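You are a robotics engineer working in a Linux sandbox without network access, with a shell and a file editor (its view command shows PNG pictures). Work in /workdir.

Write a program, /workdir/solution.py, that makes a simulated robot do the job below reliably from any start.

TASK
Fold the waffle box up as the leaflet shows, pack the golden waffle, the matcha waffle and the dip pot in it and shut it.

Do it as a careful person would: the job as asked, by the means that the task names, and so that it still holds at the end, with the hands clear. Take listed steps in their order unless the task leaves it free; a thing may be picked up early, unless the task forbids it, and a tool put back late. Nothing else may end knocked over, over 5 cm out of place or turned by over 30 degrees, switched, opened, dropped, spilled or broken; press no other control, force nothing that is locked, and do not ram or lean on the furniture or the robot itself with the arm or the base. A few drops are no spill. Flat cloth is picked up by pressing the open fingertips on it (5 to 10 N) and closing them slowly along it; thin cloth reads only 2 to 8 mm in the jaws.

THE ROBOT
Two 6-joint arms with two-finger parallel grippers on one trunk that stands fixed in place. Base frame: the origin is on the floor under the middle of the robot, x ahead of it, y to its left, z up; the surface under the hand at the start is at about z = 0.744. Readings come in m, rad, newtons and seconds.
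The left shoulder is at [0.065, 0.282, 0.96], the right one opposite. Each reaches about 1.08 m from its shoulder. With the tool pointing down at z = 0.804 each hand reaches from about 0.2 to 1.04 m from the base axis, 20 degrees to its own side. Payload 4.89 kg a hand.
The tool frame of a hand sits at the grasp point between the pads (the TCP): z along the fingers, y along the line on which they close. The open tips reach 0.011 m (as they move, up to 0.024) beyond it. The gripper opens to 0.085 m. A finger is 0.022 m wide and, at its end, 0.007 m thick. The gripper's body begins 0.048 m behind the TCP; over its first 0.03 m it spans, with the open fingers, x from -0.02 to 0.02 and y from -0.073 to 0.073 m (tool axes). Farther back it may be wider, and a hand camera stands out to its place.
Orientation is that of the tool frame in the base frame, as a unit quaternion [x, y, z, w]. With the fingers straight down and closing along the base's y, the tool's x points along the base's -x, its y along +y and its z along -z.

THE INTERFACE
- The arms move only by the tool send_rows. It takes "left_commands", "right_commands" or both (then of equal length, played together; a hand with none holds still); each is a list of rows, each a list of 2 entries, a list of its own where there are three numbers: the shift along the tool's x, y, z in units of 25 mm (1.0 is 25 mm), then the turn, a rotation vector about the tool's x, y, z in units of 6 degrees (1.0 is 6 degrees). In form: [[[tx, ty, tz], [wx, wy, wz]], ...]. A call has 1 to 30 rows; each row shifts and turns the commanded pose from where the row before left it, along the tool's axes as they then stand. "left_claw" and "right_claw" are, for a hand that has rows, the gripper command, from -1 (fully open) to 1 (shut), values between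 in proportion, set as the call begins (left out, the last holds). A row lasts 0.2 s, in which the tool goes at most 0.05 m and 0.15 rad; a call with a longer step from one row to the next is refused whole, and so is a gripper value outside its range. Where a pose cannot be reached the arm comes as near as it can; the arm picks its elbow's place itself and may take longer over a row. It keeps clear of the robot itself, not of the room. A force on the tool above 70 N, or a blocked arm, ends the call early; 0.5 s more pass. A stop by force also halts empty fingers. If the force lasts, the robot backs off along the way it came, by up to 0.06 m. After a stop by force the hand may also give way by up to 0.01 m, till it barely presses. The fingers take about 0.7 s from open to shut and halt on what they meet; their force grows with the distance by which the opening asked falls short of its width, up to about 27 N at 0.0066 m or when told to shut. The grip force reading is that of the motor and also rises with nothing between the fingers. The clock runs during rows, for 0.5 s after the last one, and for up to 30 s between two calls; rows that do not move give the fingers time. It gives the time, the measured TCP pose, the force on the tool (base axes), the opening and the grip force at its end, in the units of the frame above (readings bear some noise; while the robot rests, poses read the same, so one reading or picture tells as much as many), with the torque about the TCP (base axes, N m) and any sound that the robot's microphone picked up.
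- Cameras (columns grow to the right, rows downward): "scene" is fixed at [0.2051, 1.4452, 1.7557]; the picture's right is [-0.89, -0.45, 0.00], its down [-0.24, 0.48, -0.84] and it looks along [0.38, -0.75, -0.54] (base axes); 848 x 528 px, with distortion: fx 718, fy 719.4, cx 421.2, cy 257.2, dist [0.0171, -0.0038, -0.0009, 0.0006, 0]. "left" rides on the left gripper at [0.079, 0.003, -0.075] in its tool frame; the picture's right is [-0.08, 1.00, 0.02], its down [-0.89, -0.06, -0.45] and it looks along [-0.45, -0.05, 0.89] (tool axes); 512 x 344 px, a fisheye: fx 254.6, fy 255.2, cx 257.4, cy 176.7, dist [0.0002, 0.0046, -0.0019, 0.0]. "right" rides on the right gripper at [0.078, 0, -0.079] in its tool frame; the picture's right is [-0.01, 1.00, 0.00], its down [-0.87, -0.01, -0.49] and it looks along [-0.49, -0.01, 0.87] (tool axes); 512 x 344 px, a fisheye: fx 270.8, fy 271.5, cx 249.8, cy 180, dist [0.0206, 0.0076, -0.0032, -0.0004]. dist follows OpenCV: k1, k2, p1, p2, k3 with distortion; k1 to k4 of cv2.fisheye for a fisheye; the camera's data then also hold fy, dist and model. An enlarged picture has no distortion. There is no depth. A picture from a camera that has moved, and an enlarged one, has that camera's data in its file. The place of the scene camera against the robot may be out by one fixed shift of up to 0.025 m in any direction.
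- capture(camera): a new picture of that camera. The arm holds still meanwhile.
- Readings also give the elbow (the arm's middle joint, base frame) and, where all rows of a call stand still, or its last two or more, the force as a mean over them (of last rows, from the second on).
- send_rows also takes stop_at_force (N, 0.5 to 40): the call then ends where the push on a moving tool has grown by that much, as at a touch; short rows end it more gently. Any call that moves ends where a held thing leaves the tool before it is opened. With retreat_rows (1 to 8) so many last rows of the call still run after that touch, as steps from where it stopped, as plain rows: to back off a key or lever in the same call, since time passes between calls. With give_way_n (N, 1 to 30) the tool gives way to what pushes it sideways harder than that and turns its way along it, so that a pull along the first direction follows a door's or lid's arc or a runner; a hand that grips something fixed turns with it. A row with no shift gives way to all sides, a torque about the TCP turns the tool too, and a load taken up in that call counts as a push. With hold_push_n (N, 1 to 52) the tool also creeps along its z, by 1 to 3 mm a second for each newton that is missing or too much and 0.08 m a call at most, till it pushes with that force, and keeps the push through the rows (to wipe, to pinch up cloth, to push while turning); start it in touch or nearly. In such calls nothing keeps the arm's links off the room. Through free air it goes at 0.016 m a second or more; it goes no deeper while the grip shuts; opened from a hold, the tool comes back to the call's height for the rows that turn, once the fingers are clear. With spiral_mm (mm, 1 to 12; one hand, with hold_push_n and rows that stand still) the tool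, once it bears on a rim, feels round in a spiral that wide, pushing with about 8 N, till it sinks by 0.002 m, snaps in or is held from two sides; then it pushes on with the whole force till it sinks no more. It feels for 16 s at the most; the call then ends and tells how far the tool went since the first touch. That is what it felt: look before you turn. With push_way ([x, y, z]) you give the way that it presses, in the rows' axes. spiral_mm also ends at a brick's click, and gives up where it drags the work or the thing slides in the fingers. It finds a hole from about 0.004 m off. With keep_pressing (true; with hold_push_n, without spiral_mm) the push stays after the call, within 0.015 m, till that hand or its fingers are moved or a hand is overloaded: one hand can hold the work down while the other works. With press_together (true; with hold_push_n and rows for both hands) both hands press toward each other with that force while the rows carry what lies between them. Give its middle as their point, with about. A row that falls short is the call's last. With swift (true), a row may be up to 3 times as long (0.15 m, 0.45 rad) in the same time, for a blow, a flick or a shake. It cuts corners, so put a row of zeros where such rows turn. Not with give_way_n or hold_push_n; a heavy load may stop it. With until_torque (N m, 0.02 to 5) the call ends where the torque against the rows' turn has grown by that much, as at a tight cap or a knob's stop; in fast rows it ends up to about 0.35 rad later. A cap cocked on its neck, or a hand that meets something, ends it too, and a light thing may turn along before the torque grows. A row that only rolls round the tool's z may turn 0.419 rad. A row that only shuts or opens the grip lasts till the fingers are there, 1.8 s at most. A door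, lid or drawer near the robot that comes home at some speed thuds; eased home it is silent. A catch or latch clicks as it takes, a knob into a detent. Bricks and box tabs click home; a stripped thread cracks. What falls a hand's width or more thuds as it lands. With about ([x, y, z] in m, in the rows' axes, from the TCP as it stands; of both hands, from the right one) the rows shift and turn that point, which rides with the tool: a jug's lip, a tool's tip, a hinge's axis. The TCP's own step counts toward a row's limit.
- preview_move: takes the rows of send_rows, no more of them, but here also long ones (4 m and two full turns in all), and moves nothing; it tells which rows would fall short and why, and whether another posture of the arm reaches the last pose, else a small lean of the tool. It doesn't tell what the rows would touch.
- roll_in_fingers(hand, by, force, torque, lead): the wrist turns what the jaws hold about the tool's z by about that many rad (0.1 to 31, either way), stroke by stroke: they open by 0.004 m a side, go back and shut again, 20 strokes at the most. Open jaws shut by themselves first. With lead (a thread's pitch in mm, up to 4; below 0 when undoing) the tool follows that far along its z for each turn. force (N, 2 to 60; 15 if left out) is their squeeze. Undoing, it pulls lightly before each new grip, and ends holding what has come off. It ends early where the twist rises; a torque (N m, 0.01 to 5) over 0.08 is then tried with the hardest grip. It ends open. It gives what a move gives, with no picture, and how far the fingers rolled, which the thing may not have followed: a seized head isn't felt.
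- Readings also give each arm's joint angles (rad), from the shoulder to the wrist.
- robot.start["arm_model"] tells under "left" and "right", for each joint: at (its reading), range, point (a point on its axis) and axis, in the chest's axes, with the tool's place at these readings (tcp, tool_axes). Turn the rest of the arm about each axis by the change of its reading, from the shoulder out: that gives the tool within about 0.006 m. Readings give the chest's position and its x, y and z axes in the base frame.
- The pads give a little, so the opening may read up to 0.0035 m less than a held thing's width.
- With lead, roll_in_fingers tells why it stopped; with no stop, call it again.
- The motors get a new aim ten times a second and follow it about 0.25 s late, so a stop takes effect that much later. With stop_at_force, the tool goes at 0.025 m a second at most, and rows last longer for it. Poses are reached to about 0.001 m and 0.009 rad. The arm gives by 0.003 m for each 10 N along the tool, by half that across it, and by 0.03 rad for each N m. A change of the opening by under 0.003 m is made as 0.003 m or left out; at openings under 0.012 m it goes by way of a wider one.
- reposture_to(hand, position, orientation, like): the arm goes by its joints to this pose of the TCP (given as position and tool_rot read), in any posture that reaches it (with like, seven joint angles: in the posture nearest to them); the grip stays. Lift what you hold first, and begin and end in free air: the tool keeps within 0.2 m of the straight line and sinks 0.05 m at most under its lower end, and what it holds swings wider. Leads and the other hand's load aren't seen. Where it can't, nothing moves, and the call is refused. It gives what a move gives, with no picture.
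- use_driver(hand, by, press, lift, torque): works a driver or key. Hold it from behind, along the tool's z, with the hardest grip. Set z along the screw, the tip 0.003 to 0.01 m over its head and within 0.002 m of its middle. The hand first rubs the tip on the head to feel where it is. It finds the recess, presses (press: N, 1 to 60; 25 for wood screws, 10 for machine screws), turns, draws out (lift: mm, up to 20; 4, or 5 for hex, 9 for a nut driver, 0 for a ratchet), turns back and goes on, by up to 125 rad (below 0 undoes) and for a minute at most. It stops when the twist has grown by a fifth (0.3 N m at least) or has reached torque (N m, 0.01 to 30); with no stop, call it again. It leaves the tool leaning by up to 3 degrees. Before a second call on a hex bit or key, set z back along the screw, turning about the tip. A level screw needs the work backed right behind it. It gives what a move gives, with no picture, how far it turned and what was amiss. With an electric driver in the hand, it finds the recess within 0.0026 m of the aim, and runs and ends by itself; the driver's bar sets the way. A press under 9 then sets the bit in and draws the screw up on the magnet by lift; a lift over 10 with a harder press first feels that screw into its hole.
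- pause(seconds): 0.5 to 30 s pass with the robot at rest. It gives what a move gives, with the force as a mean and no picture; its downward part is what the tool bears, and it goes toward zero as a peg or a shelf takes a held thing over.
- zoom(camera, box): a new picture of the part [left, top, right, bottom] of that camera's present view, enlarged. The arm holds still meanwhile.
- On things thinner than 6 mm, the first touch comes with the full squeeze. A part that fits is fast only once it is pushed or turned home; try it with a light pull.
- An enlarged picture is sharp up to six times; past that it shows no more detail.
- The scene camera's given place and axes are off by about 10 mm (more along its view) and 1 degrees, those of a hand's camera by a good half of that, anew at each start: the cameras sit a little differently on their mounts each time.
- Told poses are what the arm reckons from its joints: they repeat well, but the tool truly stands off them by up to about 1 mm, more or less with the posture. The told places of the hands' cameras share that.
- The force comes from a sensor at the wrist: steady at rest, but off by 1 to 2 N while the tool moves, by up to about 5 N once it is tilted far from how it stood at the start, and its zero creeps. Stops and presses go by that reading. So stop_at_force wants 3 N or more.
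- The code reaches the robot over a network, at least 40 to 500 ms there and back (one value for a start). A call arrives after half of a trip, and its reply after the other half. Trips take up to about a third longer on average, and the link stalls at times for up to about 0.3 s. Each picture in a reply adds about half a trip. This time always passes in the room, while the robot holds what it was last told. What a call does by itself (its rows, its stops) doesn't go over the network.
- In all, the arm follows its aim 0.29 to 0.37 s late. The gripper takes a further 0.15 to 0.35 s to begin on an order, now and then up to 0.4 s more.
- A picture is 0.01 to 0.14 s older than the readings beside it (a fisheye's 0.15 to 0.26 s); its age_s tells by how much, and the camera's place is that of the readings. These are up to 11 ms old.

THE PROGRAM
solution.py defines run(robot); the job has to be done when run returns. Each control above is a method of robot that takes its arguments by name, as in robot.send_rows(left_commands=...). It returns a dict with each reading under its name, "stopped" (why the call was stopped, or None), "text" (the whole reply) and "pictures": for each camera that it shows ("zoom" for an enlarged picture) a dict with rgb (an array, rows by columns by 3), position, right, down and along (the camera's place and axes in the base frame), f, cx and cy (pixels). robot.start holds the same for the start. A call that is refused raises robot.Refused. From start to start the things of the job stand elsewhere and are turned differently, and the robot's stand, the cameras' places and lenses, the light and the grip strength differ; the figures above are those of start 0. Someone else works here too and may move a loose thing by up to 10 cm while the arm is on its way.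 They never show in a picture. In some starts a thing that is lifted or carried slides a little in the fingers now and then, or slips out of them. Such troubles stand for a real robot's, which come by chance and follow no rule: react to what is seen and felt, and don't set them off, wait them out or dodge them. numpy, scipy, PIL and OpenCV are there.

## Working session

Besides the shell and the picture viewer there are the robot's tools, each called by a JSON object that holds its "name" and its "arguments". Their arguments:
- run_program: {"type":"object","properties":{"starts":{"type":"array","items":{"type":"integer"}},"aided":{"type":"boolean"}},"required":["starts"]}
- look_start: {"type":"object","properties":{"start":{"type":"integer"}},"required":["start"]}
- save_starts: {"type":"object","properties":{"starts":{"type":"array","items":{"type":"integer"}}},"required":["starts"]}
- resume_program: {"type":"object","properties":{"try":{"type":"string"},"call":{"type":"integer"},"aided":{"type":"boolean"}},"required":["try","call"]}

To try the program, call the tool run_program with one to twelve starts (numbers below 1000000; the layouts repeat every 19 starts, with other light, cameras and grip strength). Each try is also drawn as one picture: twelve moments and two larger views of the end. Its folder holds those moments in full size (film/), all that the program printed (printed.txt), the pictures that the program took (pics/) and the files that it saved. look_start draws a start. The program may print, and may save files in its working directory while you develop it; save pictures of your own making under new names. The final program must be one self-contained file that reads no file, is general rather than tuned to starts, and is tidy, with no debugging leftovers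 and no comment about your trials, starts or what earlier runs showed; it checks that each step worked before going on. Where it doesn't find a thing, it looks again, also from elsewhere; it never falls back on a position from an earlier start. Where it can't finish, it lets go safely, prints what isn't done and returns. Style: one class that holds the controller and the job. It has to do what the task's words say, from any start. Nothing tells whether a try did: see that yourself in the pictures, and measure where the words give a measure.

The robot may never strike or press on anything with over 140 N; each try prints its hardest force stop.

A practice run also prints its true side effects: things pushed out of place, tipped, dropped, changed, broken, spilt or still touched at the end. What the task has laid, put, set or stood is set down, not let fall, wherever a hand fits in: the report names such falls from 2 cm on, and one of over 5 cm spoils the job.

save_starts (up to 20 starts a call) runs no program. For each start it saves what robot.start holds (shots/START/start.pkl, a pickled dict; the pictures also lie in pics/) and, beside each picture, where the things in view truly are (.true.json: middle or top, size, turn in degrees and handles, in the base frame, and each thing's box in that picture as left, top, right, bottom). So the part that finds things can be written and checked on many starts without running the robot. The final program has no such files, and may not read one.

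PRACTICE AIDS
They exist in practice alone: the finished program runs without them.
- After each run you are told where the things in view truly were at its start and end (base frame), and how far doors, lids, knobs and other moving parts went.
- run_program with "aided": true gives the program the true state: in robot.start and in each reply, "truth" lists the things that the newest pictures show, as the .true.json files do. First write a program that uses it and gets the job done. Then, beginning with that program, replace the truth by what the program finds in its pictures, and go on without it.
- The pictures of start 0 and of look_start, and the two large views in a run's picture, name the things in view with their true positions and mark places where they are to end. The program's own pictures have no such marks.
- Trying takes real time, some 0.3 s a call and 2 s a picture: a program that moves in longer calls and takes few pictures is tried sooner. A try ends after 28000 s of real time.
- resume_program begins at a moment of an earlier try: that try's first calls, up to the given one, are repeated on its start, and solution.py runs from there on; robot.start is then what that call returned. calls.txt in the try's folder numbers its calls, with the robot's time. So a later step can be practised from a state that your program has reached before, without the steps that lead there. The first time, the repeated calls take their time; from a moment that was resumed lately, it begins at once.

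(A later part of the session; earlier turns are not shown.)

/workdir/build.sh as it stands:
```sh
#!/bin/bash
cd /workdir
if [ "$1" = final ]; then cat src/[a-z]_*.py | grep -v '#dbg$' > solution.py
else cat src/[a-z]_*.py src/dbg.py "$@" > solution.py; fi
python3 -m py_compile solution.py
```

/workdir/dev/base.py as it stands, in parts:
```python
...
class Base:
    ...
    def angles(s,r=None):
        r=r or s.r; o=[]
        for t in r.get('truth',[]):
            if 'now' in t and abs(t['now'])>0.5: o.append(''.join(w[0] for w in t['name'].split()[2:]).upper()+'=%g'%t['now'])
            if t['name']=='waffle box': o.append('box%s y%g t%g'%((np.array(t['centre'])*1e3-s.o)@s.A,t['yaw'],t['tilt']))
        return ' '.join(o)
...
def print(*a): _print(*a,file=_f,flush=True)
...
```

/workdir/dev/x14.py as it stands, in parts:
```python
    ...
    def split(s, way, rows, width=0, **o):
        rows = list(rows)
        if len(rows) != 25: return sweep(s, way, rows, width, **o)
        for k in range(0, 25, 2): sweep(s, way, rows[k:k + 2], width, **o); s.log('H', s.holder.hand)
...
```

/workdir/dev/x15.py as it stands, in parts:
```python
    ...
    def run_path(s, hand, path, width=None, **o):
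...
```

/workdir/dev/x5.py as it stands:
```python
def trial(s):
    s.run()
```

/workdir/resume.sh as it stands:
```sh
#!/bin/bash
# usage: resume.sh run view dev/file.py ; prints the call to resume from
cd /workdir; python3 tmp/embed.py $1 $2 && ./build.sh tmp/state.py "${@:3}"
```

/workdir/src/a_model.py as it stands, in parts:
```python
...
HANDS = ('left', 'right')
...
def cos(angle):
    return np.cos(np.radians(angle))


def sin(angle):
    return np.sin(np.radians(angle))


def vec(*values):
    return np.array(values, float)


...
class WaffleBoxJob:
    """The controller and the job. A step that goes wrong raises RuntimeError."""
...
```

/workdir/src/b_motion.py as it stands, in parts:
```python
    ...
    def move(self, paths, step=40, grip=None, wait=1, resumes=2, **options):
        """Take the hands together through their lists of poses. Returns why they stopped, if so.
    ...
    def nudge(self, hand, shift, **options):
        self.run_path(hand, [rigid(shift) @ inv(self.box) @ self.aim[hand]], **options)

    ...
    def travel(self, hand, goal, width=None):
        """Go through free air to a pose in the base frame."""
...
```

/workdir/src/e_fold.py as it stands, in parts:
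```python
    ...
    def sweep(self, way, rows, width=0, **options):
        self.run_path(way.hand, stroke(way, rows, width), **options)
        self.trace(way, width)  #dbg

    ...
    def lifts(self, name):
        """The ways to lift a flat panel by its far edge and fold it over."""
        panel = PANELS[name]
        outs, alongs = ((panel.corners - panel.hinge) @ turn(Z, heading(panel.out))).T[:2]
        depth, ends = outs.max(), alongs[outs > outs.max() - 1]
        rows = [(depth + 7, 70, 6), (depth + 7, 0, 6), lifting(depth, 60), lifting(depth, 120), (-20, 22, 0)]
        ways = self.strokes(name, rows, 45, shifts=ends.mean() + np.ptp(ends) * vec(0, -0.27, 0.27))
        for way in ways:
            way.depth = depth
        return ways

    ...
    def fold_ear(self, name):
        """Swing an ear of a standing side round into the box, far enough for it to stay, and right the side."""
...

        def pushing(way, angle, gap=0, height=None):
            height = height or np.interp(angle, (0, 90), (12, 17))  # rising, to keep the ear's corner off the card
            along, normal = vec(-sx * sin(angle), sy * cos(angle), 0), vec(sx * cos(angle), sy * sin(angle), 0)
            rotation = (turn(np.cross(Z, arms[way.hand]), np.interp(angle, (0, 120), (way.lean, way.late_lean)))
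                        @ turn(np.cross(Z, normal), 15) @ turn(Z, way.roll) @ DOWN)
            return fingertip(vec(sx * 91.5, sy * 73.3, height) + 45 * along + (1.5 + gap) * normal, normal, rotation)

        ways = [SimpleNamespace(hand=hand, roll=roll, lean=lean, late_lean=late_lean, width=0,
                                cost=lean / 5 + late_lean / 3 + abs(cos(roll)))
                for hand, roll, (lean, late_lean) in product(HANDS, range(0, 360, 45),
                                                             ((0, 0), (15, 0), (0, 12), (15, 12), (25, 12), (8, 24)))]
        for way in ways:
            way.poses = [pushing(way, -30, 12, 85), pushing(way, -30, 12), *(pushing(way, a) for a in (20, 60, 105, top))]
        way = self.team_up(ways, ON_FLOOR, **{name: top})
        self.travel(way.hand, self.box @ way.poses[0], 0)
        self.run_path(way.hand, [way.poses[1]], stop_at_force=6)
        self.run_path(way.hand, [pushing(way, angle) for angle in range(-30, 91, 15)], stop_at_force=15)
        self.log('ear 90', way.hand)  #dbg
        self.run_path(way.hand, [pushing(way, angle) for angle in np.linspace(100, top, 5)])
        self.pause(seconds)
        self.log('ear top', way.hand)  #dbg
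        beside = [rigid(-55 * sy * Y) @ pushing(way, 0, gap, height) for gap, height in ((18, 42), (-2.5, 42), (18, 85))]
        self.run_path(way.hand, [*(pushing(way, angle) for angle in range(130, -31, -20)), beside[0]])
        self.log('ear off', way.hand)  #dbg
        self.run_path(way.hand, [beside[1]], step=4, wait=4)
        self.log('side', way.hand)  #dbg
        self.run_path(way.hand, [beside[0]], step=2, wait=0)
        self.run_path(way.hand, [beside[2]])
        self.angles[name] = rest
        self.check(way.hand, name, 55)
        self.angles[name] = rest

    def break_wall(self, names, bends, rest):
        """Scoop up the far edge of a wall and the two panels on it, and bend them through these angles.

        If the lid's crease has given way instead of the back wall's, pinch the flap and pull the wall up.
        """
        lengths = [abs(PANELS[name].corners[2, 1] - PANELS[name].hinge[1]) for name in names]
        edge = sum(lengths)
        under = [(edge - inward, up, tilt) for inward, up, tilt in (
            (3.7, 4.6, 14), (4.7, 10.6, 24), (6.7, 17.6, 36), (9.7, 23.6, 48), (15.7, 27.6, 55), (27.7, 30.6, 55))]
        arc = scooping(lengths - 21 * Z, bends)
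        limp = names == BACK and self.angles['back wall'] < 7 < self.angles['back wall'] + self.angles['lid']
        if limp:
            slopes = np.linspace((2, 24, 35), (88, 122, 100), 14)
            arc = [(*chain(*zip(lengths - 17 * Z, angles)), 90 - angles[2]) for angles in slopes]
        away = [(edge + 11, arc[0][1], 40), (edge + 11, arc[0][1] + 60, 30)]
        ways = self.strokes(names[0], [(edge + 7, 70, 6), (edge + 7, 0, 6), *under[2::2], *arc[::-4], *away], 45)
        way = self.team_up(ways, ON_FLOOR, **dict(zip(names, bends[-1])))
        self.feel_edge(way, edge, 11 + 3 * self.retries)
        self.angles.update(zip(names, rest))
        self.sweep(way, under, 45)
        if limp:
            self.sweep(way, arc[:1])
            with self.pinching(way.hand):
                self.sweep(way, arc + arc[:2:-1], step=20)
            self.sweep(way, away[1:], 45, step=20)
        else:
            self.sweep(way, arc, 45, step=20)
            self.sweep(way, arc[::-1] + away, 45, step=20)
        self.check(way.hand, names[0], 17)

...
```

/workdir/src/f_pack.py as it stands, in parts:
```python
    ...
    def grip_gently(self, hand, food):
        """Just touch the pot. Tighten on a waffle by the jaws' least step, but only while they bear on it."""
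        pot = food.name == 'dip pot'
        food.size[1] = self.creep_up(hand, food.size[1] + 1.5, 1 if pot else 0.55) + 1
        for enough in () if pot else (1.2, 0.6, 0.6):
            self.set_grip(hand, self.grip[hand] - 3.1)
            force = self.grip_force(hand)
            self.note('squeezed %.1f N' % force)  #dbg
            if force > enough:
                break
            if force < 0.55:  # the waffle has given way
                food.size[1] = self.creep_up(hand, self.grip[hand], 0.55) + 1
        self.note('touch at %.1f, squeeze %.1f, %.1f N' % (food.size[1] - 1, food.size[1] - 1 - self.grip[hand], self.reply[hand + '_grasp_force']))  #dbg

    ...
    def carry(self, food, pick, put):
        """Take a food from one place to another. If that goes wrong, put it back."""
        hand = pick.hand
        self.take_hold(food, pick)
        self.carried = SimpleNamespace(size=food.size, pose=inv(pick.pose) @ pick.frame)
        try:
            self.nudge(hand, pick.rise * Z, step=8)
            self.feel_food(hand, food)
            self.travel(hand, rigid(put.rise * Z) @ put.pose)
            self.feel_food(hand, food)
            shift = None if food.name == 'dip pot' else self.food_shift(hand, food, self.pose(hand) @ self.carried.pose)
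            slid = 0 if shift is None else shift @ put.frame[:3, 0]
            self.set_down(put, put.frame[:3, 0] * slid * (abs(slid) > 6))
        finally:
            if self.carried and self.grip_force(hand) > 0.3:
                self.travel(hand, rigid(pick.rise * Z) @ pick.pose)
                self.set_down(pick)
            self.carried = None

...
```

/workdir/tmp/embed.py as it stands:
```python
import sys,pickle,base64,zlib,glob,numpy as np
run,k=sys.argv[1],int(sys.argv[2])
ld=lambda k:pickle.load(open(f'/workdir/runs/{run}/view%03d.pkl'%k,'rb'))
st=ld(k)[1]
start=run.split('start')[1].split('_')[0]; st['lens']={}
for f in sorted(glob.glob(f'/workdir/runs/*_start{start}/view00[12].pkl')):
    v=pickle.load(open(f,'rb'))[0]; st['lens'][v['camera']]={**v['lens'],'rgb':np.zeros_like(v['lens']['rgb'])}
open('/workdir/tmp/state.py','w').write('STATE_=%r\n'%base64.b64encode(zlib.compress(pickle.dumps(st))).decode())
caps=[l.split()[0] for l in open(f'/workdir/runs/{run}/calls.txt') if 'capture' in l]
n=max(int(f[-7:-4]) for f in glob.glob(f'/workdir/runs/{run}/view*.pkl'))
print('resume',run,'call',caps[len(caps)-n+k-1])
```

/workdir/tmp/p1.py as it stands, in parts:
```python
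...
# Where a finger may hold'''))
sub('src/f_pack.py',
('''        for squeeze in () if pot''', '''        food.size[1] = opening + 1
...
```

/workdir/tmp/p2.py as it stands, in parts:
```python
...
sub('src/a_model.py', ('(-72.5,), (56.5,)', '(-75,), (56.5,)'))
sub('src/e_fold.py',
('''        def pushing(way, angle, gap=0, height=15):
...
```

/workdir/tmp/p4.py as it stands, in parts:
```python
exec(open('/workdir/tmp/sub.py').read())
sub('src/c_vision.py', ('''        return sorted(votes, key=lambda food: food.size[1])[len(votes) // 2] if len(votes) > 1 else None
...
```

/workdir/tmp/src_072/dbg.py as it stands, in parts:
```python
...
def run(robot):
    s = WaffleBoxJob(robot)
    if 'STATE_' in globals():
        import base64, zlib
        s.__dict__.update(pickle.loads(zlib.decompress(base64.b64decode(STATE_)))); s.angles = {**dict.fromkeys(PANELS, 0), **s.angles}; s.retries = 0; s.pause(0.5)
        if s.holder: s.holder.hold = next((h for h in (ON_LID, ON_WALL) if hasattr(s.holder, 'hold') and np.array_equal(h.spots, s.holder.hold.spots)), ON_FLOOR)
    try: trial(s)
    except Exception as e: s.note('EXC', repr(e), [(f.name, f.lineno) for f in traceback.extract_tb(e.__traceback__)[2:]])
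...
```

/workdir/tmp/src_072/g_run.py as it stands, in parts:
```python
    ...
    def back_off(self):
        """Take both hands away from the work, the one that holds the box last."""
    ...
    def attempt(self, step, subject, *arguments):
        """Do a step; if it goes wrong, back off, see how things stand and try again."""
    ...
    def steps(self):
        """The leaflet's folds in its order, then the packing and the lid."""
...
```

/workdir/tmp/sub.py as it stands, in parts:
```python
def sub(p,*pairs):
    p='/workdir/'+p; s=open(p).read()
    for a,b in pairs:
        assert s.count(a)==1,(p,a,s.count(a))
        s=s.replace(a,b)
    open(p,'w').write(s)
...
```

```bash
cd /workdir && cat src/dbg.py | head -80; cat tmp/gr.py; ls; ls runs 2>/dev/null | tail -30
```

```text
import pickle, time, traceback
np.set_printoptions(suppress=True, linewidth=200, precision=1)
_f = open("log.txt", "w"); VERBOSE = True
def _note(s, *a): print('%.0f' % s.reply.get('time_s', 0), *a, file=_f, flush=True)
def _heard(s):
    ex = [l for l in s.reply['text'].split('\n') if l and not l.startswith(('left_', 'right_', 'chest', 'time_s', 'stops so')) and 'joints allow' not in l]
    if ex: s.note('>>', [e[:150] for e in ex])
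def _truth(s, name, r=None):
    for t in (r or s.reply).get('truth', []):
        if t['name'] == name: return t
def _box_error(s):
    t = s.truth('waffle box')
    if not t: return ''
    return 'true-est %s yaw %.1f t%g' % (apply(inv(s.box), np.array(t['centre']) * 1e3) - 1.5 * Z, wrap(t['yaw'] - s.place[3]), t['tilt'])
def _true_angles(s):
    return ' '.join(''.join(w[0] for w in t['name'].split()[2:]).upper() + '=%g' % t['now'] for t in sorted(s.reply.get('truth', []), key=lambda t: t['name']) if 'now' in t and abs(t['now'] - s.last.get(t['name'], 0)) > .7 and not s.last.update({t['name']: t['now']}))
def _log(s, tag, h, spot=TIP):
    s.note(tag, h[0], 'at', s.spot(h, spot), 'err', (s.pose(h) - s.aim[h])[:3, 3] @ s.box[:3, :3], 'F', s.force(h), 'w%.1f' % s.width(h), s.true_angles(), s.box_error())
def _keep(s, view):
    s.kept = getattr(s, 'kept', 0) + 1
    state = {k: v for k, v in s.__dict__.items() if k not in ('robot', 'reply', 'lens', 'mask')}
    v = dict(view.__dict__); v.pop('rgb'); v['lens'] = dict(v['lens'])
    pickle.dump((v, state, s.reply.get('truth')), open('view%03d.pkl' % s.kept, 'wb'))
    s.note('view', s.kept, view.camera)
for _k, _v in dict(note=_note, heard_log=_heard, truth=_truth, box_error=_box_error, true_angles=_true_angles, log=_log, keep=_keep, last={}).items():
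    setattr(WaffleBoxJob, _k, _v)

def run(robot):
    s = WaffleBoxJob(robot)
    if 'STATE_' in globals():
        import base64, zlib
        s.__dict__.update(pickle.loads(zlib.decompress(base64.b64decode(STATE_)))); s.angles = {**dict.fromkeys(PANELS, 0), **s.angles}; s.retries = 0; s.pause(0.5)
        if s.holder: s.holder.hold = next((h for h in (ON_LID, ON_WALL) if hasattr(s.holder, 'hold') and np.array_equal(h.spots, s.holder.hold.spots)), ON_FLOOR)
    try: trial(s)
    except Exception as e: s.note('EXC', repr(e), [(f.name, f.lineno) for f in traceback.extract_tb(e.__traceback__)[2:]])
ROOMS_=[[[749.0, 220.0, 744.0, -37.0], [636.7, -574.4, 744.0, 2.0], [995.9, 163.4, 744.0, -13.8]], [[839.0, 11.0, 741.0, 169.0], [593.5, -650.4, 741.0, 1.0], [1024.9, -15.9, 741.0, -9.1]], [[812.0, 155.0, 748.0, 7.0], [997.9, -439.7, 748.0, 33.0], [1068.1, 319.8, 748.0, 34.5]], [[778.0, -195.0, 748.0, -24.0], [519.5, -725.8, 748.0, -7.5], [1050.3, -45.6, 748.0, -21.8]], [[775.0, 21.0, 741.0, -175.0], [596.0, -668.6, 741.0, 0.5], [1006.0, -180.5, 741.0, 4.2]], [[829.0, 152.0, 734.0, 31.0], [714.0, -547.0, 734.0, 11.5], [1058.5, 101.3, 734.0, 14.9]], [[777.0, 12.0, 732.0, -2.0], [604.2, -712.2, 732.0, -2.5], [962.9, -20.4, 732.0, -5.5]], [[702.0, 353.0, 733.0, 53.0], [904.6, -147.4, 733.0, 39.5], [858.1, 542.9, 733.0, 41.0]], [[786.0, 224.0, 745.0, 158.0], [650.0, -580.0, 745.0, 1.5], [1000.0, 150.0, 745.0, 1.0]], [[703.0, 255.0, 741.0, 20.0], [930.0, -350.0, 741.0, 29.0], [994.9, 341.5, 741.0, 44.0]], [[805.0, 22.0, 732.0, 149.0], [451.6, -680.2, 732.0, -12.5], [960.5, -159.5, 732.0, -21.1]], [[760.0, 197.0, 733.0, 12.0], [703.2, -558.7, 733.0, 11.0], [1038.8, 46.6, 733.0, -4.8]], [[779.0, -97.0, 738.0, 157.0], [456.4, -810.0, 738.0, -11.5], [1008.6, -226.4, 738.0, -12.6]], [[849.0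, -61.0, 749.0, 157.0], [518.9, -774.1, 749.0, -11.0], [1025.0, -254.6, 749.0, -27.5]], [[752.0, 183.0, 742.0, 29.0], [689.8, -560.8, 742.0, 6.5], [1120.5, 126.0, 742.0, 8.4]], [[809.0, 232.0, 735.0, 155.0], [763.0, -507.8, 735.0, 10.5], [1144.9, 171.8, 735.0, 10.9]], [[756.0, -2.0, 745.0, -1.0], [677.1, -598.1, 745.0, 7.0], [1012.1, 15.0, 745.0, 3.2]], [[827.0, 318.0, 739.0, 36.0], [787.3, -422.5, 739.0, 15.0], [1042.5, 231.4, 739.0, 21.0]], [[754.0, 427.0, 742.0, 77.0], [898.5, -88.9, 742.0, 42.5], [880.6, 605.7, 742.0, 35.8]]]
def true_foods(s,r=None):
    for n in FOODS:
        t=s.truth(n,r)
        if t: s.foods[n]=SimpleNamespace(name=n,place=vec(t['centre'][0]*1e3,t['centre'][1]*1e3,t['foot_top_z'][0]*1e3,t['yaw']),size=np.array(t['size'])*1e3)
def true_place(s):
    t=s.truth('waffle box'); s.place=np.r_[np.array(t['centre'])*1e3-1.5*Z,t['yaw']]; s.place[:3]=apply(s.box,.8*Y)
def cheat(s):
    for h in HANDS: s.view(h,s.robot.start['pictures'][h])
    true_place(s); true_foods(s)
    _,s.corner,s.leaflet=map(np.array,min(ROOMS_,key=lambda r:norm(r[0][:2]-s.place[:2])+abs(wrap(r[0][3]-s.place[3]))))
    s.corner[2]=s.leaflet[2]=s.place[2]
def _trace(s, way, w):
    s.note(' sw', way.hand[0], s.reached(way, w), 'F', s.load(way), s.true_angles(), *(['H', s.force(s.holder.hand), s.box_error()[8:]] if VERBOSE and s.holder else []))
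def truth_angles(s, r=None):
    out = {}
    for t in (r or s.reply).get('truth', []):
        if 'now' in t: out[t['name'][11:].replace('lid wing', 'wing').replace('lid flap', 'flap')] = t['now']
    return out
def _angle_error(s, names):
    a = truth_angles(s)
    return ' '.join('%s %.0f/%s' % (''.join(w[0] for w in n.split()).upper(), s.angles[n], '%.0f' % a[n] if n in a else '?') for n in names)
WaffleBoxJob.angle_error = _angle_error
def _food_error(s, name, pose):
    t = s.truth(name)
    if not t: return name[0] + ':?'
    return '%s: true-est %s yaw %.0f t%g %s' % (name[0], apply(inv(pose), np.r_[t['centre'][:2], t['foot_top_z'][0]] * 1e3), wrap(t['yaw'] - heading(pose[:, 0]), 180), t['tilt'], np.int32(np.array(t['size']) * 1e3 + .5))
WaffleBoxJob.food_error = _food_error
WaffleBoxJob.trace = _trace
def why(s, ways, n=2):
    table, *room = s.room_blocks(); out = []
    for h in HANDS:
      for w in [w for w in s.rank(ways, s.card_blocks()) if w.hand == h][:n]:
        g = lambda b, k: (block_gaps(w.shape.centres[:, k:], b) - w.shape.radii[k:])
        f = lambda a, k=0: '%.0f@%s' % (a.min(), ','.join(str(i + (k if j else 0)) for j, i in enumerate(np.unravel_index(a.argmin(), a.shape))))
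        out.append('%s c%.0f: sp %s leaf %s ctr %s tab %s card %s' % (w.hand[0], w.cost, f(w.shape.spare), f(g(room[:1], 0)), f(g(room[1:], 0)), f(g([table], 6), 6), f(g(s.card_blocks(), 12), 12)))
    return '\n    ' + '\n    '.join(out) + '\n'
import glob,re,sys
for d in sorted(sum((glob.glob('/workdir/runs/'+g) for g in sys.argv[1:]),[])):
    L=open(d+'/log.txt').read().split('\n'); out=[]
    for i,l in enumerate(L):
        if ' touch at' in l:
            f=[x for x in L[:i] if 'food_shift' in x or ' found' in x][-1]; m=re.search(r'([gmd]): true-est.*\[\s*(\d+)\s+(\d+)\s+(\d+)\]',f)
            if not m or m[1]=='d': continue
            t=re.search(r'at ([\d.]+), squeeze ([\d.]+), ([\d.]+)',l); nx=' '.join(L[i+1:i+5])
            out.append('%s%s %+.1f s%s %sN%s'%(m[1],m[3],float(t[1])-int(m[3]),t[2][0],t[3],' SLIP' if 'slipped' in nx else ''))
    if out: print(d[-12:].replace('_start',':').lstrip('/'),' | '.join(out))
__pycache__
build.sh
dev
dry.py
dry.sh
last.sh
pics
resume.sh
runs
seg.sh
sheet.py
shots
solution.py
src
start0
tmp
072_start156
072_start157
072_start158
072_start159
072_start160
072_start161
072_start162
072_start163
073_start163
074_start163
075_start164
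075_start165
075_start166
075_start167
075_start168
075_start169
075_start170
075_start171
075_start172
075_start173
075_start178
075_start182
076_start166
076_start169
076_start170
076_start171
076_start172
076_start175
076_start178
077_start175
```

```bash
cd /workdir && cat > tmp/lt.py <<'EOF'
import glob,re,sys
n=0
for d in sorted(sum((glob.glob('/workdir/runs/'+g) for g in sys.argv[1:]),[])):
    try: L=open(d+'/log.txt').read().split('\n')
    except: continue
    for i,l in enumerate(L):
        if ' touch at' in l:
            n+=1
            seg=[]
            for x in L[i+1:]:
                if ' view ' in x or 'STEP' in x or 'touch at' in x: break
                seg.append(x)
            t0=int(l.split()[0])
            ev=[(int(x.split()[0])-t0, 'left' if 'left the tool' in x else 'slipped' if 'slipped' in x else 'thud') for x in seg if 'left the tool' in x or 'slipped' in x or 'thud' in x]
            step=[x for x in L[:i] if 'STEP' in x][-1]
            if ev and not ('pot' in step and all(e[0]>12 and e[1]=='left' for e in ev)): print(d[-12:], step.split('STEP')[1], l, ev)
print(n)
EOF
python3 tmp/lt.py '06[6-9]*' '07*'; grep -h "squeezed" runs/07*/log.txt | awk '{print $3}' | sort -n | tr '\n' ' '; echo; grep -n -A16 "squeezed" runs/076_start171/log.txt | head -50 | cut -c1-220
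```

```text
070_start134  pack matcha waffle 2010 touch at 47.5, squeeze 3.1, 1.0 N [(6, 'left'), (22, 'slipped')]
070_start140  pack golden waffle 1855 touch at 48.7, squeeze 6.2, 0.0 N [(17, 'slipped')]
071_start134  pack golden waffle 1893 touch at 47.5, squeeze 6.2, 2.6 N [(14, 'left'), (31, 'slipped')]
072_start163  pack dip pot 2140 touch at 47.3, squeeze 0.0, 1.1 N [(11, 'slipped')]
076_start171  pack golden waffle 2234 touch at 46.7, squeeze 3.1, 1.3 N [(2, 'left'), (27, 'slipped')]
242
0.5 0.5 0.6 0.7 0.7 0.8 0.8 0.8 0.8 0.8 0.9 0.9 0.9 0.9 1.0 1.0 1.0 1.0 1.0 1.0 1.1 1.1 1.1 1.1 1.1 1.2 1.2 1.2 1.2 1.2 1.2 1.2 1.3 1.3 1.3 1.3 1.4 1.4 1.4 1.4 1.4 1.5 1.6 1.6 1.6 1.6 1.6 1.7 1.8 1.8 1.9 1.9 1.9 2.0 2.0 2.0 2.0 2.0 2.1 2.1 2.1 2.1 2.2 2.3 2.3 2.4 2.4 2.4 2.5 2.6 2.6 2.6 2.6 2.6 2.6 2.6 2.8 2.9 3.1 3.2 3.5 3.6 3.7 3.9 4.0 4.1 4.2 4.3 4.7 4.8 4.9 5.0 5.7 6.2 7.1 7.2 
470:2234 squeezed 1.5 N
471-2234 touch at 46.7, squeeze 3.1, 1.3 N
472-2236 >> ['stopped in row 6 (right hand): the held thing left the tool; the commanded pose is now the measured one']
473-2261 TROUBLE the golden waffle has slipped out
474-2261 STEP pack golden waffle
475-2274 view 96 left
476-2274 box 0.46 0.46 0.46 0.46 true-est [-1.3 -2.4 -0.7] yaw -0.2 t0 BW 29/26 L 8/10
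477-2283 resync left [0.6 1.7 0.6] 0.010
478-2284 view 97 left
479-2284 box 0.47 0.46 0.47 0.47 true-est [-1.3 -2.2 -0.7] yaw -0.1 t0 BW 29/26 L 9/10
480-2296 resync left [ 1.8 -1.2  1.4] 0.004
481-2303 view 98 right
482-2309 view 99 right
483-2313 view 100 right
484-2330 resync left [-2.3 -0.6 -1.3] 0.010
485-2331 view 101 left
486-2331 found [102.7  48.8  21. ] g: true-est [-0.1 -0.8  2.8] yaw -1 t0 [100  47  19]
--
542:2739 squeezed 1.9 N
543-2739 touch at 46.1, squeeze 3.1, 1.8 N
544-2760 view 121 right
545-2760 food_shift [-1.  2.  0.] 0.76 m: true-est [-2.2 -0.2 -1. ] yaw -0 t1 [100  47  19] -0.06
546-2790 resync right [-1.6 -1.2 -3.6] 0.009
547-2791 view 122 right
548-2791 box 0.49 0.49 0.54 0.49 true-est [-2.9  0.9 -0.7] yaw -0.3 t0 BW 10/8 L 8/11
549-2802 resync right [1.2 1.4 1.3] 0.007
550-2804 view 123 right
551-2804 box 0.48 0.49 0.49 0.48 true-est [-2.5 -0.2 -0.7] yaw -0.3 t0 BW 7/8 L 12/?
552-2812 view 124 right
553-2812 packed [102.  49.  21.] m: true-est [ 1.5  0.4 -0.2] yaw -0 t0 [100  47  19]
554-2812   at [ -23.2    3.1    3.  -269.9]
555-2812 STEP push_aside matcha waffle
556-2857 pushed l at [-29.    2.8   4.9] err [-0.1 -0.3 -0.6] F [-0.9  0.1 -0.2] w40.5 BW=8 true-est [-2.5 -0.2 -0.7] yaw -0.3 t0
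557-2863 view 125 left
558-2863 box 0.55 0.53 0.53 0.55 true-est [-2.  -0.9 -0.7] yaw -0.4 t0 BW 8/8 L 10/11
```

```bash
cd /workdir && cat runs/077_start175/log.txt | cut -c1-200
```

```text
350 team left room 25 cost 3 hold 1
356 resync left [ 0.4  0.8 -1.2] 0.008
375 press r at [ 15.9 -34.6   9.8] err [-2.6 -2.3 28.4] F [ 0.3  2.1 49.8] w0.0 LBE=-23.2 LFE=-23.3 LS=87.4 RBE=-21.7 RFE=-21.8 RS=89.2 true-est [1.  0.2 0.4] yaw -0.4 t0
380 resync left [ 1.1  1.  -1. ] 0.005
381 view 23 left
381 box 0.73 0.73 0.73 0.73 true-est [0.5 1.2 0.4] yaw -0.4 t0 
392 R [[-0.0, -100.0, -3.0], [-100.0, 1.0, -4.0], [5.0, 3.0, -100.0]]
394 e l at [-119.7  108.5   12.6] err [-0.4 -0.5  0.7] F [-0.1  0.2  0. ] w0.0 LBE=-17.4 true-est [0.5 1.2 0.4] yaw -0.4 t0
395 e l at [-114.7  113.    13.5] err [-0.8 -0.8  1.5] F [-1.1 -2.   4.1] w0.0 LBE=-7.3 true-est [0.5 1.2 0.4] yaw -0.4 t0
396 e l at [-107.2  114.5   13.8] err [-0.3 -0.8  2. ] F [-1.2 -0.8  3.5] w0.0 LBE=-3.3 LS=91.4 true-est [0.5 1.2 0.4] yaw -0.4 t0
397 e l at [-100.2  117.8   13.3] err [-0.2 -0.5  1.3] F [-0.8  0.   4. ] w0.0 LBE=3.1 LS=96.1 true-est [0.5 1.2 0.4] yaw -0.4 t0
398 e l at [-95.  117.8  12.2] err [ 0.  -0.3 -0.1] F [-0.4  0.8  0.1] w0.0 LBE=10.4 true-est [0.5 1.2 0.4] yaw -0.4 t0
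399 e l at [-90.6 119.8  13.3] err [-0.1  0.2  0.5] F [-0.6  0.4 -0.1] w0.0 LBE=16.1 true-est [0.5 1.2 0.4] yaw -0.4 t0
400 e l at [-89.  118.8  13.3] err [-3.4  0.4  0.1] F [-9.3  1.9 -1.4] w0.0 BW=-0.8 LBE=17 LS=98.6 true-est [0.5 1.2 0.4] yaw -0.4 t0
402 e l at [-84.7 118.6  13.9] err [-4.2 -0.2  0.3] F [-13.8   0.9  -1.4] w0.0 BW=-4.3 FW=1.1 LS=107.8 L=3.2 true-est [0.5 1.2 1.4] yaw -0.4 t1
403 e l at [-81.8 117.3  14.7] err [-6.3  0.9  0.6] F [-18.3   4.3  -2. ] w0.0 BW=-6.5 LBE=20.3 LS=110.8 L=4.9 true-est [1.5 1.2 2.4] yaw -0.4 t2
404 e l at [-77.2 115.9  16.5] err [-7.1  0.5  2.1] F [-23.1   4.2  -0.1] w0.0 BW=-8.4 FW=2.2 LBE=25.6 LS=109.9 L=6.2 true-est [1.5 1.2 3.4] yaw -0.4 t2
405 e l at [-72.8 113.   18.8] err [-7.4  1.7  3.8] F [-21.8   8.7   1.5] w0.0 LBE=33.1 LS=105.8 true-est [2.5 1.2 3.4] yaw -0.4 t2
406 e l at [-69.  110.6  19.9] err [-8.8  2.1  4.6] F [-27.3   9.8   3. ] w0.0 BW=-9.8 LBE=39.4 LS=103.7 L=7.3 true-est [2.5 0.2 3.4] yaw -0.4 t3
407 >> ['stopped in row 2 (right hand): the force on the tool passed its limit at 70 N (the readings are from after the stop); the commanded pose is now the me']
407 stop l at [-65.9 108.2  19.2] err [0. 0. 0.] F [-0.3  1.4  0. ] w0.0 BW=-0 FW=0.9 LBE=49.6 LS=90.2 L=0 true-est [5.5 1.2 0.4] yaw -1.4 t0
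407 stop r at [ 18.3 -34.9  10.5] err [ 0.2 -3.6 29.2] F [1.8 1.  3.9] w0.0  true-est [5.5 1.2 0.4] yaw -1.4 t0
412 e l at [-55.5 102.7  16.5] err [0.6 0.  0.6] F [ 0.1  2.4 -0.1] w0.0 LBE=64.6 LS=91.1 true-est [4.5 1.2 0.4] yaw -1.4 t0
413 e l at [-51.3  98.   16.3] err [ 0.3 -0.   0.1] F [-0.6  1.8 -0.1] w0.0 LBE=72.9 true-est [4.5 1.2 0.4] yaw -1.4 t0
414 e l at [-48.5  91.3  17.5] err [ 0.9 -0.1  0.8] F [-0.3  2.5 -0.1] w0.0 LBE=82.7 LS=89.6 true-est [4.5 1.2 0.4] yaw -1.4 t0
416 e l at [-46.   86.1  17.1] err [0.4 0.7 0.1] F [-0.6  2.6 -0.2] w0.0 LBE=90.2 true-est [4.5 1.2 0.4] yaw -1.4 t0
416 EXC RuntimeError('end') [('fold_ear', 1391), ('run_path', 2029)]
```

```bash
cd /workdir && for d in runs/07[1-6]*; do grep -h "squeezed\|touch at" $d/log.txt 2>/dev/null | awk '{if($2=="squeezed") printf "%s ", $3; else printf "| "}'; done | sed 's/| |/|/g; s/| |/|/g'; echo; grep -l "squeezed 7" runs/07*/log.txt; grep -il "dent" runs/07*/*.txt; ls runs/072_start152 | grep -v view
```

```text
1.0 1.8 | 1.2 1.0 | 1.2 0.8 | 2.3 | 2.6 | 1.6 | 1.2 | 3.6 | 3.5 | 2.6 | 2.0 | 1.1 2.0 | 1.0 1.9 | 0.6 2.0 | 1.0 2.6 | 1.3 | 1.2 | 2.9 | 3.7 | 4.9 | 6.2 | 4.7 | 3.9 | 3.1 | 2.2 | 3.2 | 0.5 2.6 | 1.9 | 1.2 | 1.6 | 2.3 | 2.1 | 1.4 | 1.8 | 4.1 | 4.2 | 4.3 | 2.4 | 2.4 | 2.5 | 0.7 4.8 | 1.3 | 1.7 | 1.4 | 0.8 1.1 | 1.3 | 1.0 2.0 | 1.4 | 1.1 2.1 | 1.1 2.6 | 1.4 | 2.1 | 7.1 | 5.0 | 7.2 | 5.7 | 4.0 | 2.6 | 2.1 | 2.6 | 2.8 | 1.4 | 1.2 2.0 | 1.6 | 1.3 | 1.6 | 1.5 | 1.9 | 0.9 1.6 | 0.8 2.4 | 0.7 1.0 | 0.9 1.1 | 0.8 1.2 | 0.9 0.9 | 0.5 0.8 | 
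runs/075_start173/log.txt
calls.txt
film
film.png
log.txt
pics
printed.txt
solution.py
```

```bash
cd /workdir && cp -r src tmp/src_077 && cat > /tmp/e.py <<'EOF'
exec(open('/workdir/tmp/sub.py').read())
sub('src/e_fold.py',
("""            height = height or np.interp(angle, (0, 90), (12, 17))  # rising, to keep the ear's corner off the card
""","""            height = height or np.interp(angle, (0, 30, 90), (11, 15, 17))  # rising keeps the ear off the card
"""),
("""        for way in ways:
            way.poses = [pushing(way, -30, 12, 85), pushing(way, -30, 12), *(pushing(way, a) for a in (20, 60, 105, top))]
""","""        random = np.random.default_rng(self.retries)
        for way in ways:
            way.poses = [pushing(way, -30, 12, 85), pushing(way, -30, 12), *(pushing(way, a) for a in (20, 60, 105, top))]
            way.cost += 0.7 * overhang(way, 10) + 4 * self.retries * random.random()
"""),
("""        ways = [SimpleNamespace(hand=hand, roll=roll, lean=lean, late_lean=late_lean, width=0,
""","""        def overhang(way, angle):
            \"\"\"How far the finger's body stands over the ear's top edge, where it would tip the side.\"\"\"
            normal = vec(sx * cos(angle), sy * sin(angle), 0) @ pushing(way, angle)[:3, :3]
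            return max(abs(normal[:2]) @ (2.5, 9) + 40 * normal[2], 0)

        ways = [SimpleNamespace(hand=hand, roll=roll, lean=lean, late_lean=late_lean, width=0,
"""),
("""        self.travel(way.hand, self.box @ way.poses[0], 0)
        self.run_path(way.hand, [way.poses[1]], stop_at_force=6)
""","""        self.note('EAR', name, way.roll, way.lean, way.late_lean, 'over %.0f' % overhang(way, 10))  #dbg
        self.travel(way.hand, self.box @ way.poses[0], 0)
        self.run_path(way.hand, [way.poses[1]], stop_at_force=6)
"""),
("""        self.run_path(way.hand, [beside[1]], step=4, wait=4)
        self.log('side', way.hand)  #dbg
        self.run_path(way.hand, [beside[0]], step=2, wait=0)
""","""        if self.angles['front wall'] < 80:
            self.run_path(way.hand, [beside[1]], step=4, wait=4)
            self.log('side', way.hand)  #dbg
            self.run_path(way.hand, [beside[0]], step=2, wait=0)
"""),
("""        if limp:
            slopes =""","""        if limp:
            for side in HANDS:
                self.fold_ear(f'{side} back ear')
            slopes ="""),
("""self.sweep(way, arc + arc[:2:-1], step=20)""","""self.sweep(way, arc + arc[:2:-1], step=20, stop_at_force=15)"""),
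("""        If the lid's crease has given way instead of the back wall's, pinch the flap and pull the wall up.
""","""        If the lid's crease has given way instead of the back wall's, an ear may have been in the wall's way:
        fold the ears again, pinch the flap and pull the wall up.
"""))
sub('src/f_pack.py',
("(1.2, 0.6, 0.6)","(1.5, 0.6, 0.6)"),
("""            self.nudge(hand, pick.rise * Z, step=8)
""","""            self.nudge(hand, pick.rise * Z, step=8, wait=3, resumes=0)
"""))
EOF
python3 /tmp/e.py; cat tmp/t6.py; cat dry.sh; sed -n 1,60p tmp/dryrobot.py
```

```text
exec(open('/workdir/tmp/dryrobot.py').read())
J=WaffleBoxJob
J.force=lambda s,h: 40*Z
J.load=lambda s,w: vec(30,5)
J.fit_box=lambda s,*a,**k: 1
J.match_box=lambda s,*a,**k: 1
J.find_box=lambda s,*a: (1,0)
J.check=lambda s,h,n,*a: s.inspect(h)
J.trace=J.log=lambda *a:0; J.press_home=lambda *a:0
ims=[]
for i in map(int,sys.argv[1:]):
    s=job(i); out=[]; t0=time.time()
    s.note=lambda *a: a[0].startswith('pressed') or out.append(a[0] if a[0].startswith('tray') else ' '.join(map(str,a)))
    s.move({hand: [rigid(Z * max(0, REST_HEIGHT - aim[2, 3])) @ aim] for hand, aim in s.aim.items()})
    p0=s.place.copy(); s.clicks=2
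    for f,*a in s.steps()[:12]:
        out.append('|'+(''.join(w[0] for w in a[0].split()) if a and isinstance(a[0],str) else f.__name__[:5]))
        try: f(*a)
        except RuntimeError as e: out.append('FAIL '+str(e))
    s.let_go(); s.back_off()
    txt=' '.join(out).replace('team ','').replace(' room ',':').replace(' cost ','/').replace('left','L').replace('right','R').replace(' hold 0','')
    import re; print(i,'%.0fs sim %.0f'%(time.time()-t0,s.reply['time_s']),re.sub(r' hold \d+','*',txt),flush=True)
    pickle.dump(({k:v for k,v in s.__dict__.items() if k not in ('robot','note','keep')},s.robot.r),open('folded%d.pkl'%i,'wb'))
    p1=s.place; s.place=p0; ims.append(sketch(s,[p1],str(i)))
    cv2.imwrite('sk%d.png'%i,ims[-1])
#!/bin/bash
# usage: dry.sh script starts...
cd /workdir; export OMP_NUM_THREADS=1; f=$1; shift; a=("$@"); n=$(( (${#a[@]}+1)/2 ))
timeout 560 python3 $f "${a[@]:0:$n}" > tmp/o1.txt 2>&1 & timeout 560 python3 $f "${a[@]:$n}" > tmp/o2.txt 2>&1; wait
cat tmp/o1.txt tmp/o2.txt | sed 's/:25\/0//g; s/  */ /g'
import os,sys,pickle,json,time,types
os.chdir('/workdir/tmp'); exec(open('/workdir/solution.py').read())
class Dry:
    class Refused(Exception): pass
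    def __init__(s,i):
        s.start=pickle.load(open(f'/workdir/shots/{i}/start.pkl','rb'))
        T={}
        for c in ['scene','left','right']:
            for t in json.load(open(f'/workdir/shots/{i}/pics/000_{c}.true.json'))['things']: T[t['name']]=t
        s.start['truth']=list(T.values()); s.r=dict(s.start); s.r['text']=''; s.r['stopped']=None; s.calls=0
    def send_rows(s,**k):
        r=dict(s.r); s.calls+=1
        for h in HANDS:
            if h+'_commands' in k:
                p=np.array(r[h+'_position']); R=Rotation.from_quat(r[h+'_tool_rot'])
                for t,w in k[h+'_commands']:
                    assert norm(t)<=2 and norm(w)*6<=8.59
                    p=p+R.apply(t)*.025; R=R*Rotation.from_rotvec(np.radians(6)*np.array(w))
                r[h+'_position']=p; r[h+'_tool_rot']=R.as_quat(); n=len(k[h+'_commands'])
                if h+'_claw' in k: r[h+'_gripper_width']=(1-k[h+'_claw'])*.0425
        r['time_s']+=n*.2+.8; s.r=r; return r
    def pause(s,seconds): s.r['time_s']+=seconds; return s.r
    def capture(s,camera):
        p=dict(s.start['pictures'][camera])
        if camera!='scene':
            T=[rigid(r[camera+'_position'],Rotation.from_quat(r[camera+'_tool_rot']).as_matrix()) for r in (s.start,s.r)]; T=T[1]@inv(T[0])
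            p['position']=apply(T,np.array(p['position']))
            for k in ('right','down','along'): p[k]=T[:3,:3]@p[k]
        return {'pictures':{camera:p}}
def topmap(s,views,extra=()):
    g=s.table_grid(); acc=np.zeros(g.shape); n=np.zeros(g.shape[:2])+1e-6
    for v in views:
        m=s.in_sight(v,g); acc+=sample(v.rgb,project(v.lens,v.eye,g))*m[...,None]; n+=m
    im=np.uint8(np.clip(acc/n[...,None]*1.2,0,255))[:,:,::-1].copy()
    def poly(P,c,cl=False): cv2.polylines(im,[np.int32((P[:,:2]-g[0,0,:2])/4*16)],cl,c,1,cv2.LINE_AA,4)
    if s.corner is not None: poly(apply(level(s.corner),vec((600,0,0),(0,0,0),(0,1200,0))),(0,0,255))
    if s.leaflet is not None: poly(apply(level(s.leaflet),vec((60,210,0),(0,210,0),(0,-210,0),(60,-210,0))),(255,0,0))
    for f in s.foods.values(): poly(apply(level(f.place),vec((1,1,0),(1,-1,0),(-1,-1,0),(-1,1,0))*f.size/2),(255,255,0),True)
    for pl in extra:
        for p in PANELS.values(): poly(apply(level(pl),p.corners),(0,255,0),True)
    return im.transpose(1,0,2)[::-1,::-1][40:280,30:460].copy()
def mosaic(ims,c,name='m0.png'):
    ims=list(ims)
    while len(ims)%c: ims.append(ims[0]*0)
    cv2.imwrite(name,np.vstack([np.hstack(ims[k:k+c]) for k in range(0,len(ims),c)]))
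def load(run,k):
    v,state,truth=pickle.load(open(f'/workdir/runs/{run}/view%03d.pkl'%k,'rb'))
    v=SimpleNamespace(**v); v.rgb=np.float32(v.lens['rgb']); return v,state,truth
def restore(run,k):
    v,state,truth=load(run,k); s=WaffleBoxJob(Dry(0)); s.__dict__.update(state); s.reply=dict(truth=truth or [],time_s=0); s.note=print; s.keep=lambda v:0; return s,v
ROOMS=pickle.load(open('/workdir/tmp/rooms.pkl','rb'))
def job(i,quiet=True):
    s=WaffleBoxJob(Dry(i)); s.keep=lambda v:0; s.note=(lambda *a:0) if quiet else print
    for h in HANDS: s.view(h)
    s.place,s.corner,s.leaflet=[np.array(a,float) for a in ROOMS[i%19]]
    t=s.truth('waffle box'); s.place=np.r_[np.array(t['centre'])*1e3-1.5*Z,t['yaw']]
    for n in FOODS:
        t=s.truth(n)
        if t: s.foods[n]=SimpleNamespace(name=n,place=vec(t['centre'][0]*1e3,t['centre'][1]*1e3,s.place[2],t['yaw']),size=np.array(t['size'])*1e3)
    return s
```

```bash
cd /workdir && ./build.sh dev/x5.py && ./dry.sh tmp/t6.py $(seq 0 18) > tmp/dry_out.txt; grep -o "FAIL[^|]*\|Error.*" tmp/dry_out.txt; python3 - <<'EOF'
import re
for l in open('/workdir/tmp/dry_out.txt'):
    print(l.split()[0], ' '.join('%s/%s/%s:%s' % m for m in re.findall(r'EAR \w+ \w+ ear (\d+) (\d+) (\d+) over (\d+)', l)), re.findall(r'\|[lr][bf]e (?:move[^|]*? )?([LR]:\d+/\d+)', l))
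EOF
```

```text
0 90/0/0:0 270/0/0:0 180/15/0:2 90/0/0:0 ['L:14/6']
1 180/15/0:0 90/0/0:0 90/0/0:0 90/0/0:0 ['R:25/4']
2 90/0/0:0 270/0/0:0 90/0/0:0 90/0/12:0 ['L:21/0', 'R:25/4']
3 0/15/0:1 90/0/0:0 0/15/0:1 90/0/0:0 ['L:25/5', 'R:25/5']
4 180/15/0:0 90/0/0:0 180/15/0:1 90/0/0:0 ['R:25/4', 'L:25/5']
5 90/0/0:0 270/0/0:0 90/0/0:0 90/0/0:0 []
6 0/15/0:1 270/0/0:0 0/15/0:2 90/0/0:0 ['L:25/4', 'R:25/5']
7 90/0/0:0 270/0/0:0 90/0/0:0 90/8/24:0 ['R:25/10']
8 0/15/0:0 270/0/0:0 90/0/0:0 90/0/0:0 ['R:25/4']
9 90/0/0:0 270/0/0:0 90/0/0:0 90/0/12:0 ['R:25/4']
10 90/0/0:0 270/0/0:0 180/15/0:3 90/0/0:0 ['L:25/6']
11 90/0/0:0 270/0/0:0 90/0/0:0 90/0/0:0 ['L:24/0']
12 180/15/0:0 270/0/0:0 180/15/0:2 90/0/0:0 ['R:25/4', 'L:25/5']
13 0/15/0:0 270/0/0:0 180/25/12:10 90/0/0:0 ['R:25/4', 'L:25/17']
14 90/0/0:0 270/0/0:0 0/15/0:1 90/0/0:0 ['L:21/5']
15 90/0/0:0 90/0/12:0 90/0/0:0 45/0/0:0 ['L:14/0', 'R:25/4', 'L:25/1']
16 0/15/0:0 270/0/0:0 135/15/0:4 90/0/0:0 ['L:25/4', 'R:25/7']
17 270/0/0:0 270/0/0:0 90/0/0:0 90/0/12:0 ['L:22/0', 'L:13/0', 'R:25/4']
18 90/0/0:0 270/0/0:0 90/0/0:0 90/8/24:0 ['L:14/0', 'R:25/10']
```

```bash
cd /workdir
cat > dev/x16.py <<'EOF'
def trial(s):
    global VERBOSE; VERBOSE = False
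    s.carried = None
    for step in s.steps()[2:6]: s.attempt(*step)
    s.back_off()
EOF
./resume.sh 076_start175 22 dev/x16.py; cat tmp/smoke.py
```

```text
resume 076_start175 call 121
exec(open('/workdir/tmp/dryrobot.py').read())
class Stop(BaseException): pass
class D(Dry):
    def send_rows(s,**k):
        if s.calls>4: raise Stop
        return Dry.send_rows(s,**k)
try: run(D(0)); print('ENDED EARLY')
except Stop: print('smoke ok')
os.system('rm -f view0*.pkl')
```

{"name": "resume_program", "arguments": {"try": "076_start175", "call": 121, "aided": true}}

```text
start 175: the program ran to its end; ended at 686 s after 111 calls; force stops 0; side effects: none; picture: runs/078_start175/film.png
truly, at the start (base frame, m): waffle box middle [0.775, 0.021, 0.743], turned -175.0 degrees; golden waffle middle [0.71, -0.399, 0.752], turned -164.0 degrees; waffle box inside top [0.775, 0.019, 0.744], turned -175.0 degrees; matcha waffle middle [0.867, -0.503, 0.752], turned 32.0 degrees; dip pot middle [0.893, -0.363, 0.754], turned -135.0 degrees; waffle box right front ear middle [0.647, 0.112, 0.743], turned to -0.0 degrees (shut 90.0, open 0.0); waffle box right side middle [0.657, 0.01, 0.743], turned to -0.0 degrees (shut 90.0, open 0.0); waffle box right back ear middle [0.667, -0.092, 0.743], turned to 0.0 degrees (shut 90.0, open 0.0); waffle box front wall middle [0.765, 0.124, 0.743], turned to -0.0 degrees (shut 90.0, open 0.0); waffle box wall top middle [0.762, 0.153, 0.743], turned to -0.0 degrees (shut 90.0, open 0.0); waffle box inner wall middle [0.759, 0.183, 0.743], turned to -0.0 degrees (shut 90.0, open 0.0); waffle box right lid wing middle [0.687, -0.193, 0.743], turned to 0.0 degrees (shut 90.0, open 0.0); waffle box lid flap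 middle [0.803, -0.273, 0.743], turned to 0.0 degrees (shut 90.0, open 0.0); waffle box back wall middle [0.784, -0.082, 0.743], turned to -0.0 degrees (shut 90.0, open 0.0); waffle box lid middle [0.794, -0.18, 0.743], turned to 0.0 degrees (shut 90.0, open 0.0); waffle box left front ear middle [0.882, 0.134, 0.743], turned to -0.0 degrees (shut 90.0, open 0.0)
truly, at the end (base frame, m): waffle box middle [0.707, 0.124, 0.743], turned -180.0 degrees; golden waffle middle [0.71, -0.399, 0.752], turned -164.0 degrees; waffle box inside top [0.707, 0.122, 0.745], turned -180.0 degrees; matcha waffle middle [0.867, -0.503, 0.752], turned 32.0 degrees; dip pot middle [0.893, -0.363, 0.754], turned -135.0 degrees; waffle box left side middle [0.798, 0.125, 0.77], turned to 90.5 degrees (shut 90.0, open 0.0); waffle box left front ear middle [0.768, 0.2, 0.769], turned to 85.3 degrees (shut 90.0, open 0.0); waffle box left back ear middle [0.77, 0.044, 0.769], turned to 75.8 degrees (shut 90.0, open 0.0); waffle box right side middle [0.615, 0.123, 0.77], turned to 90.0 degrees (shut 90.0, open 0.0); waffle box right front ear middle [0.644, 0.2, 0.77], turned to 84.6 degrees (shut 90.0, open 0.0); waffle box right back ear middle [0.644, 0.043, 0.77], turned to 75.5 degrees (shut 90.0, open 0.0); waffle box back wall middle [0.708, 0.021, 0.743], turned to 0.0 degrees (shut 90.0, open 0.0); waffle box front wall middle [0.706, 0.227, 0.743], turned to 0.0 degrees (shut 90.0, open 0.0); waffle box wall top middle [0.706, 0.257, 0.743], turned to 0.0 degrees (shut 90.0, open 0.0); waffle box inner wall middle [0.706, 0.287, 0.743], turned to -0.0 degrees (shut 90.0, open 0.0); waffle box lid middle [0.708, -0.077, 0.743], turned to -0.0 degrees (shut 90.0, open 0.0)
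truly, parts that move: waffle box right front ear turns from 90 (shut) to 0 (open) degrees: -0 at the start, -21.8 to 144.5 on the way, 84.6 at the end; waffle box right side turns from 90 (shut) to 0 (open) degrees: -0 at the start, -0 to 92.1 on the way, 90 at the end; waffle box right back ear turns from 90 (shut) to 0 (open) degrees: 0 at the start, -21.7 to 129 on the way, 75.5 at the end; waffle box front wall turns from 90 (shut) to 0 (open) degrees: -0 at the start, -0 to -0 on the way, 0 at the end; waffle box wall top turns from 90 (shut) to 0 (open) degrees: -0 at the start, -0 to -0 on the way, 0 at the end; waffle box inner wall turns from 90 (shut) to 0 (open) degrees: -0 at the start, -0 to -0 on the way, -0 at the end; waffle box right lid wing turns from 90 (shut) to 0 (open) degrees: 0 at the start, 0 to 0 on the way, 0 at the end; waffle box lid flap turns from 90 (shut) to 0 (open) degrees: 0 at the start, 0 to 0 on the way, 0 at the end
```

```bash
cd /workdir && grep -c . runs/078_start175/log.txt; grep "EAR\|TROUBLE\|ear 90" runs/078_start175/log.txt | cut -c1-160; cat > dev/x17.py <<'EOF'
def trial(s):
    global VERBOSE; VERBOSE = False
    s.slack = True
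    steps = s.steps
    WaffleBoxJob.steps = lambda _: steps()[:10]
    sweep = WaffleBoxJob.sweep
    def split(s, way, rows, width=0, **o):
        rows = list(rows)
        if len(rows) != 25: return sweep(s, way, rows, width, **o)
        for k in range(0, 25, 2): sweep(s, way, rows[k:k + 2], width, **o); s.log('H', s.holder.hand)
    WaffleBoxJob.sweep = split
    s.run()
EOF
./build.sh dev/x17.py && python3 tmp/smoke.py
```

```text
57
380 EAR left back ear 180 15 0 over 3
394 ear 90 l at [-46.2  81.4  15.9] err [ 0.3 -0.2 -1.1] F [-0.8  1.8  1.1] w0.0 LBE=93.5 LS=91.8 true-est [0.5 0.5 0.4] yaw -0.4 t0
479 EAR right back ear 270 0 0 over 0
498 ear 90 r at [45.2 86.3 17.7] err [-1.2  0.9  0.7] F [-0.1  1.4  0.5] w0.0 RBE=89.1 RS=90.9 true-est [-0.7  0.5  0.4] yaw -0.7 t0
567 EAR left front ear 90 0 0 over 0
583 ear 90 l at [-45.1 -85.7  17. ] err [ 1.3 -0.3  0. ] F [-0.6 -2.1 -0.1] w0.0 LFE=89.5 true-est [0.4 0.8 0.4] yaw -0.5 t0
637 EAR right front ear 90 0 0 over 0
654 ear 90 l at [ 46.8 -85.3  17.3] err [0.3 0.2 0.3] F [ 0.4 -1.  -1.2] w0.0 RFE=90.3 RS=91.1 true-est [1.6 0.5 0.4] yaw -0.4 t0
smoke ok
```

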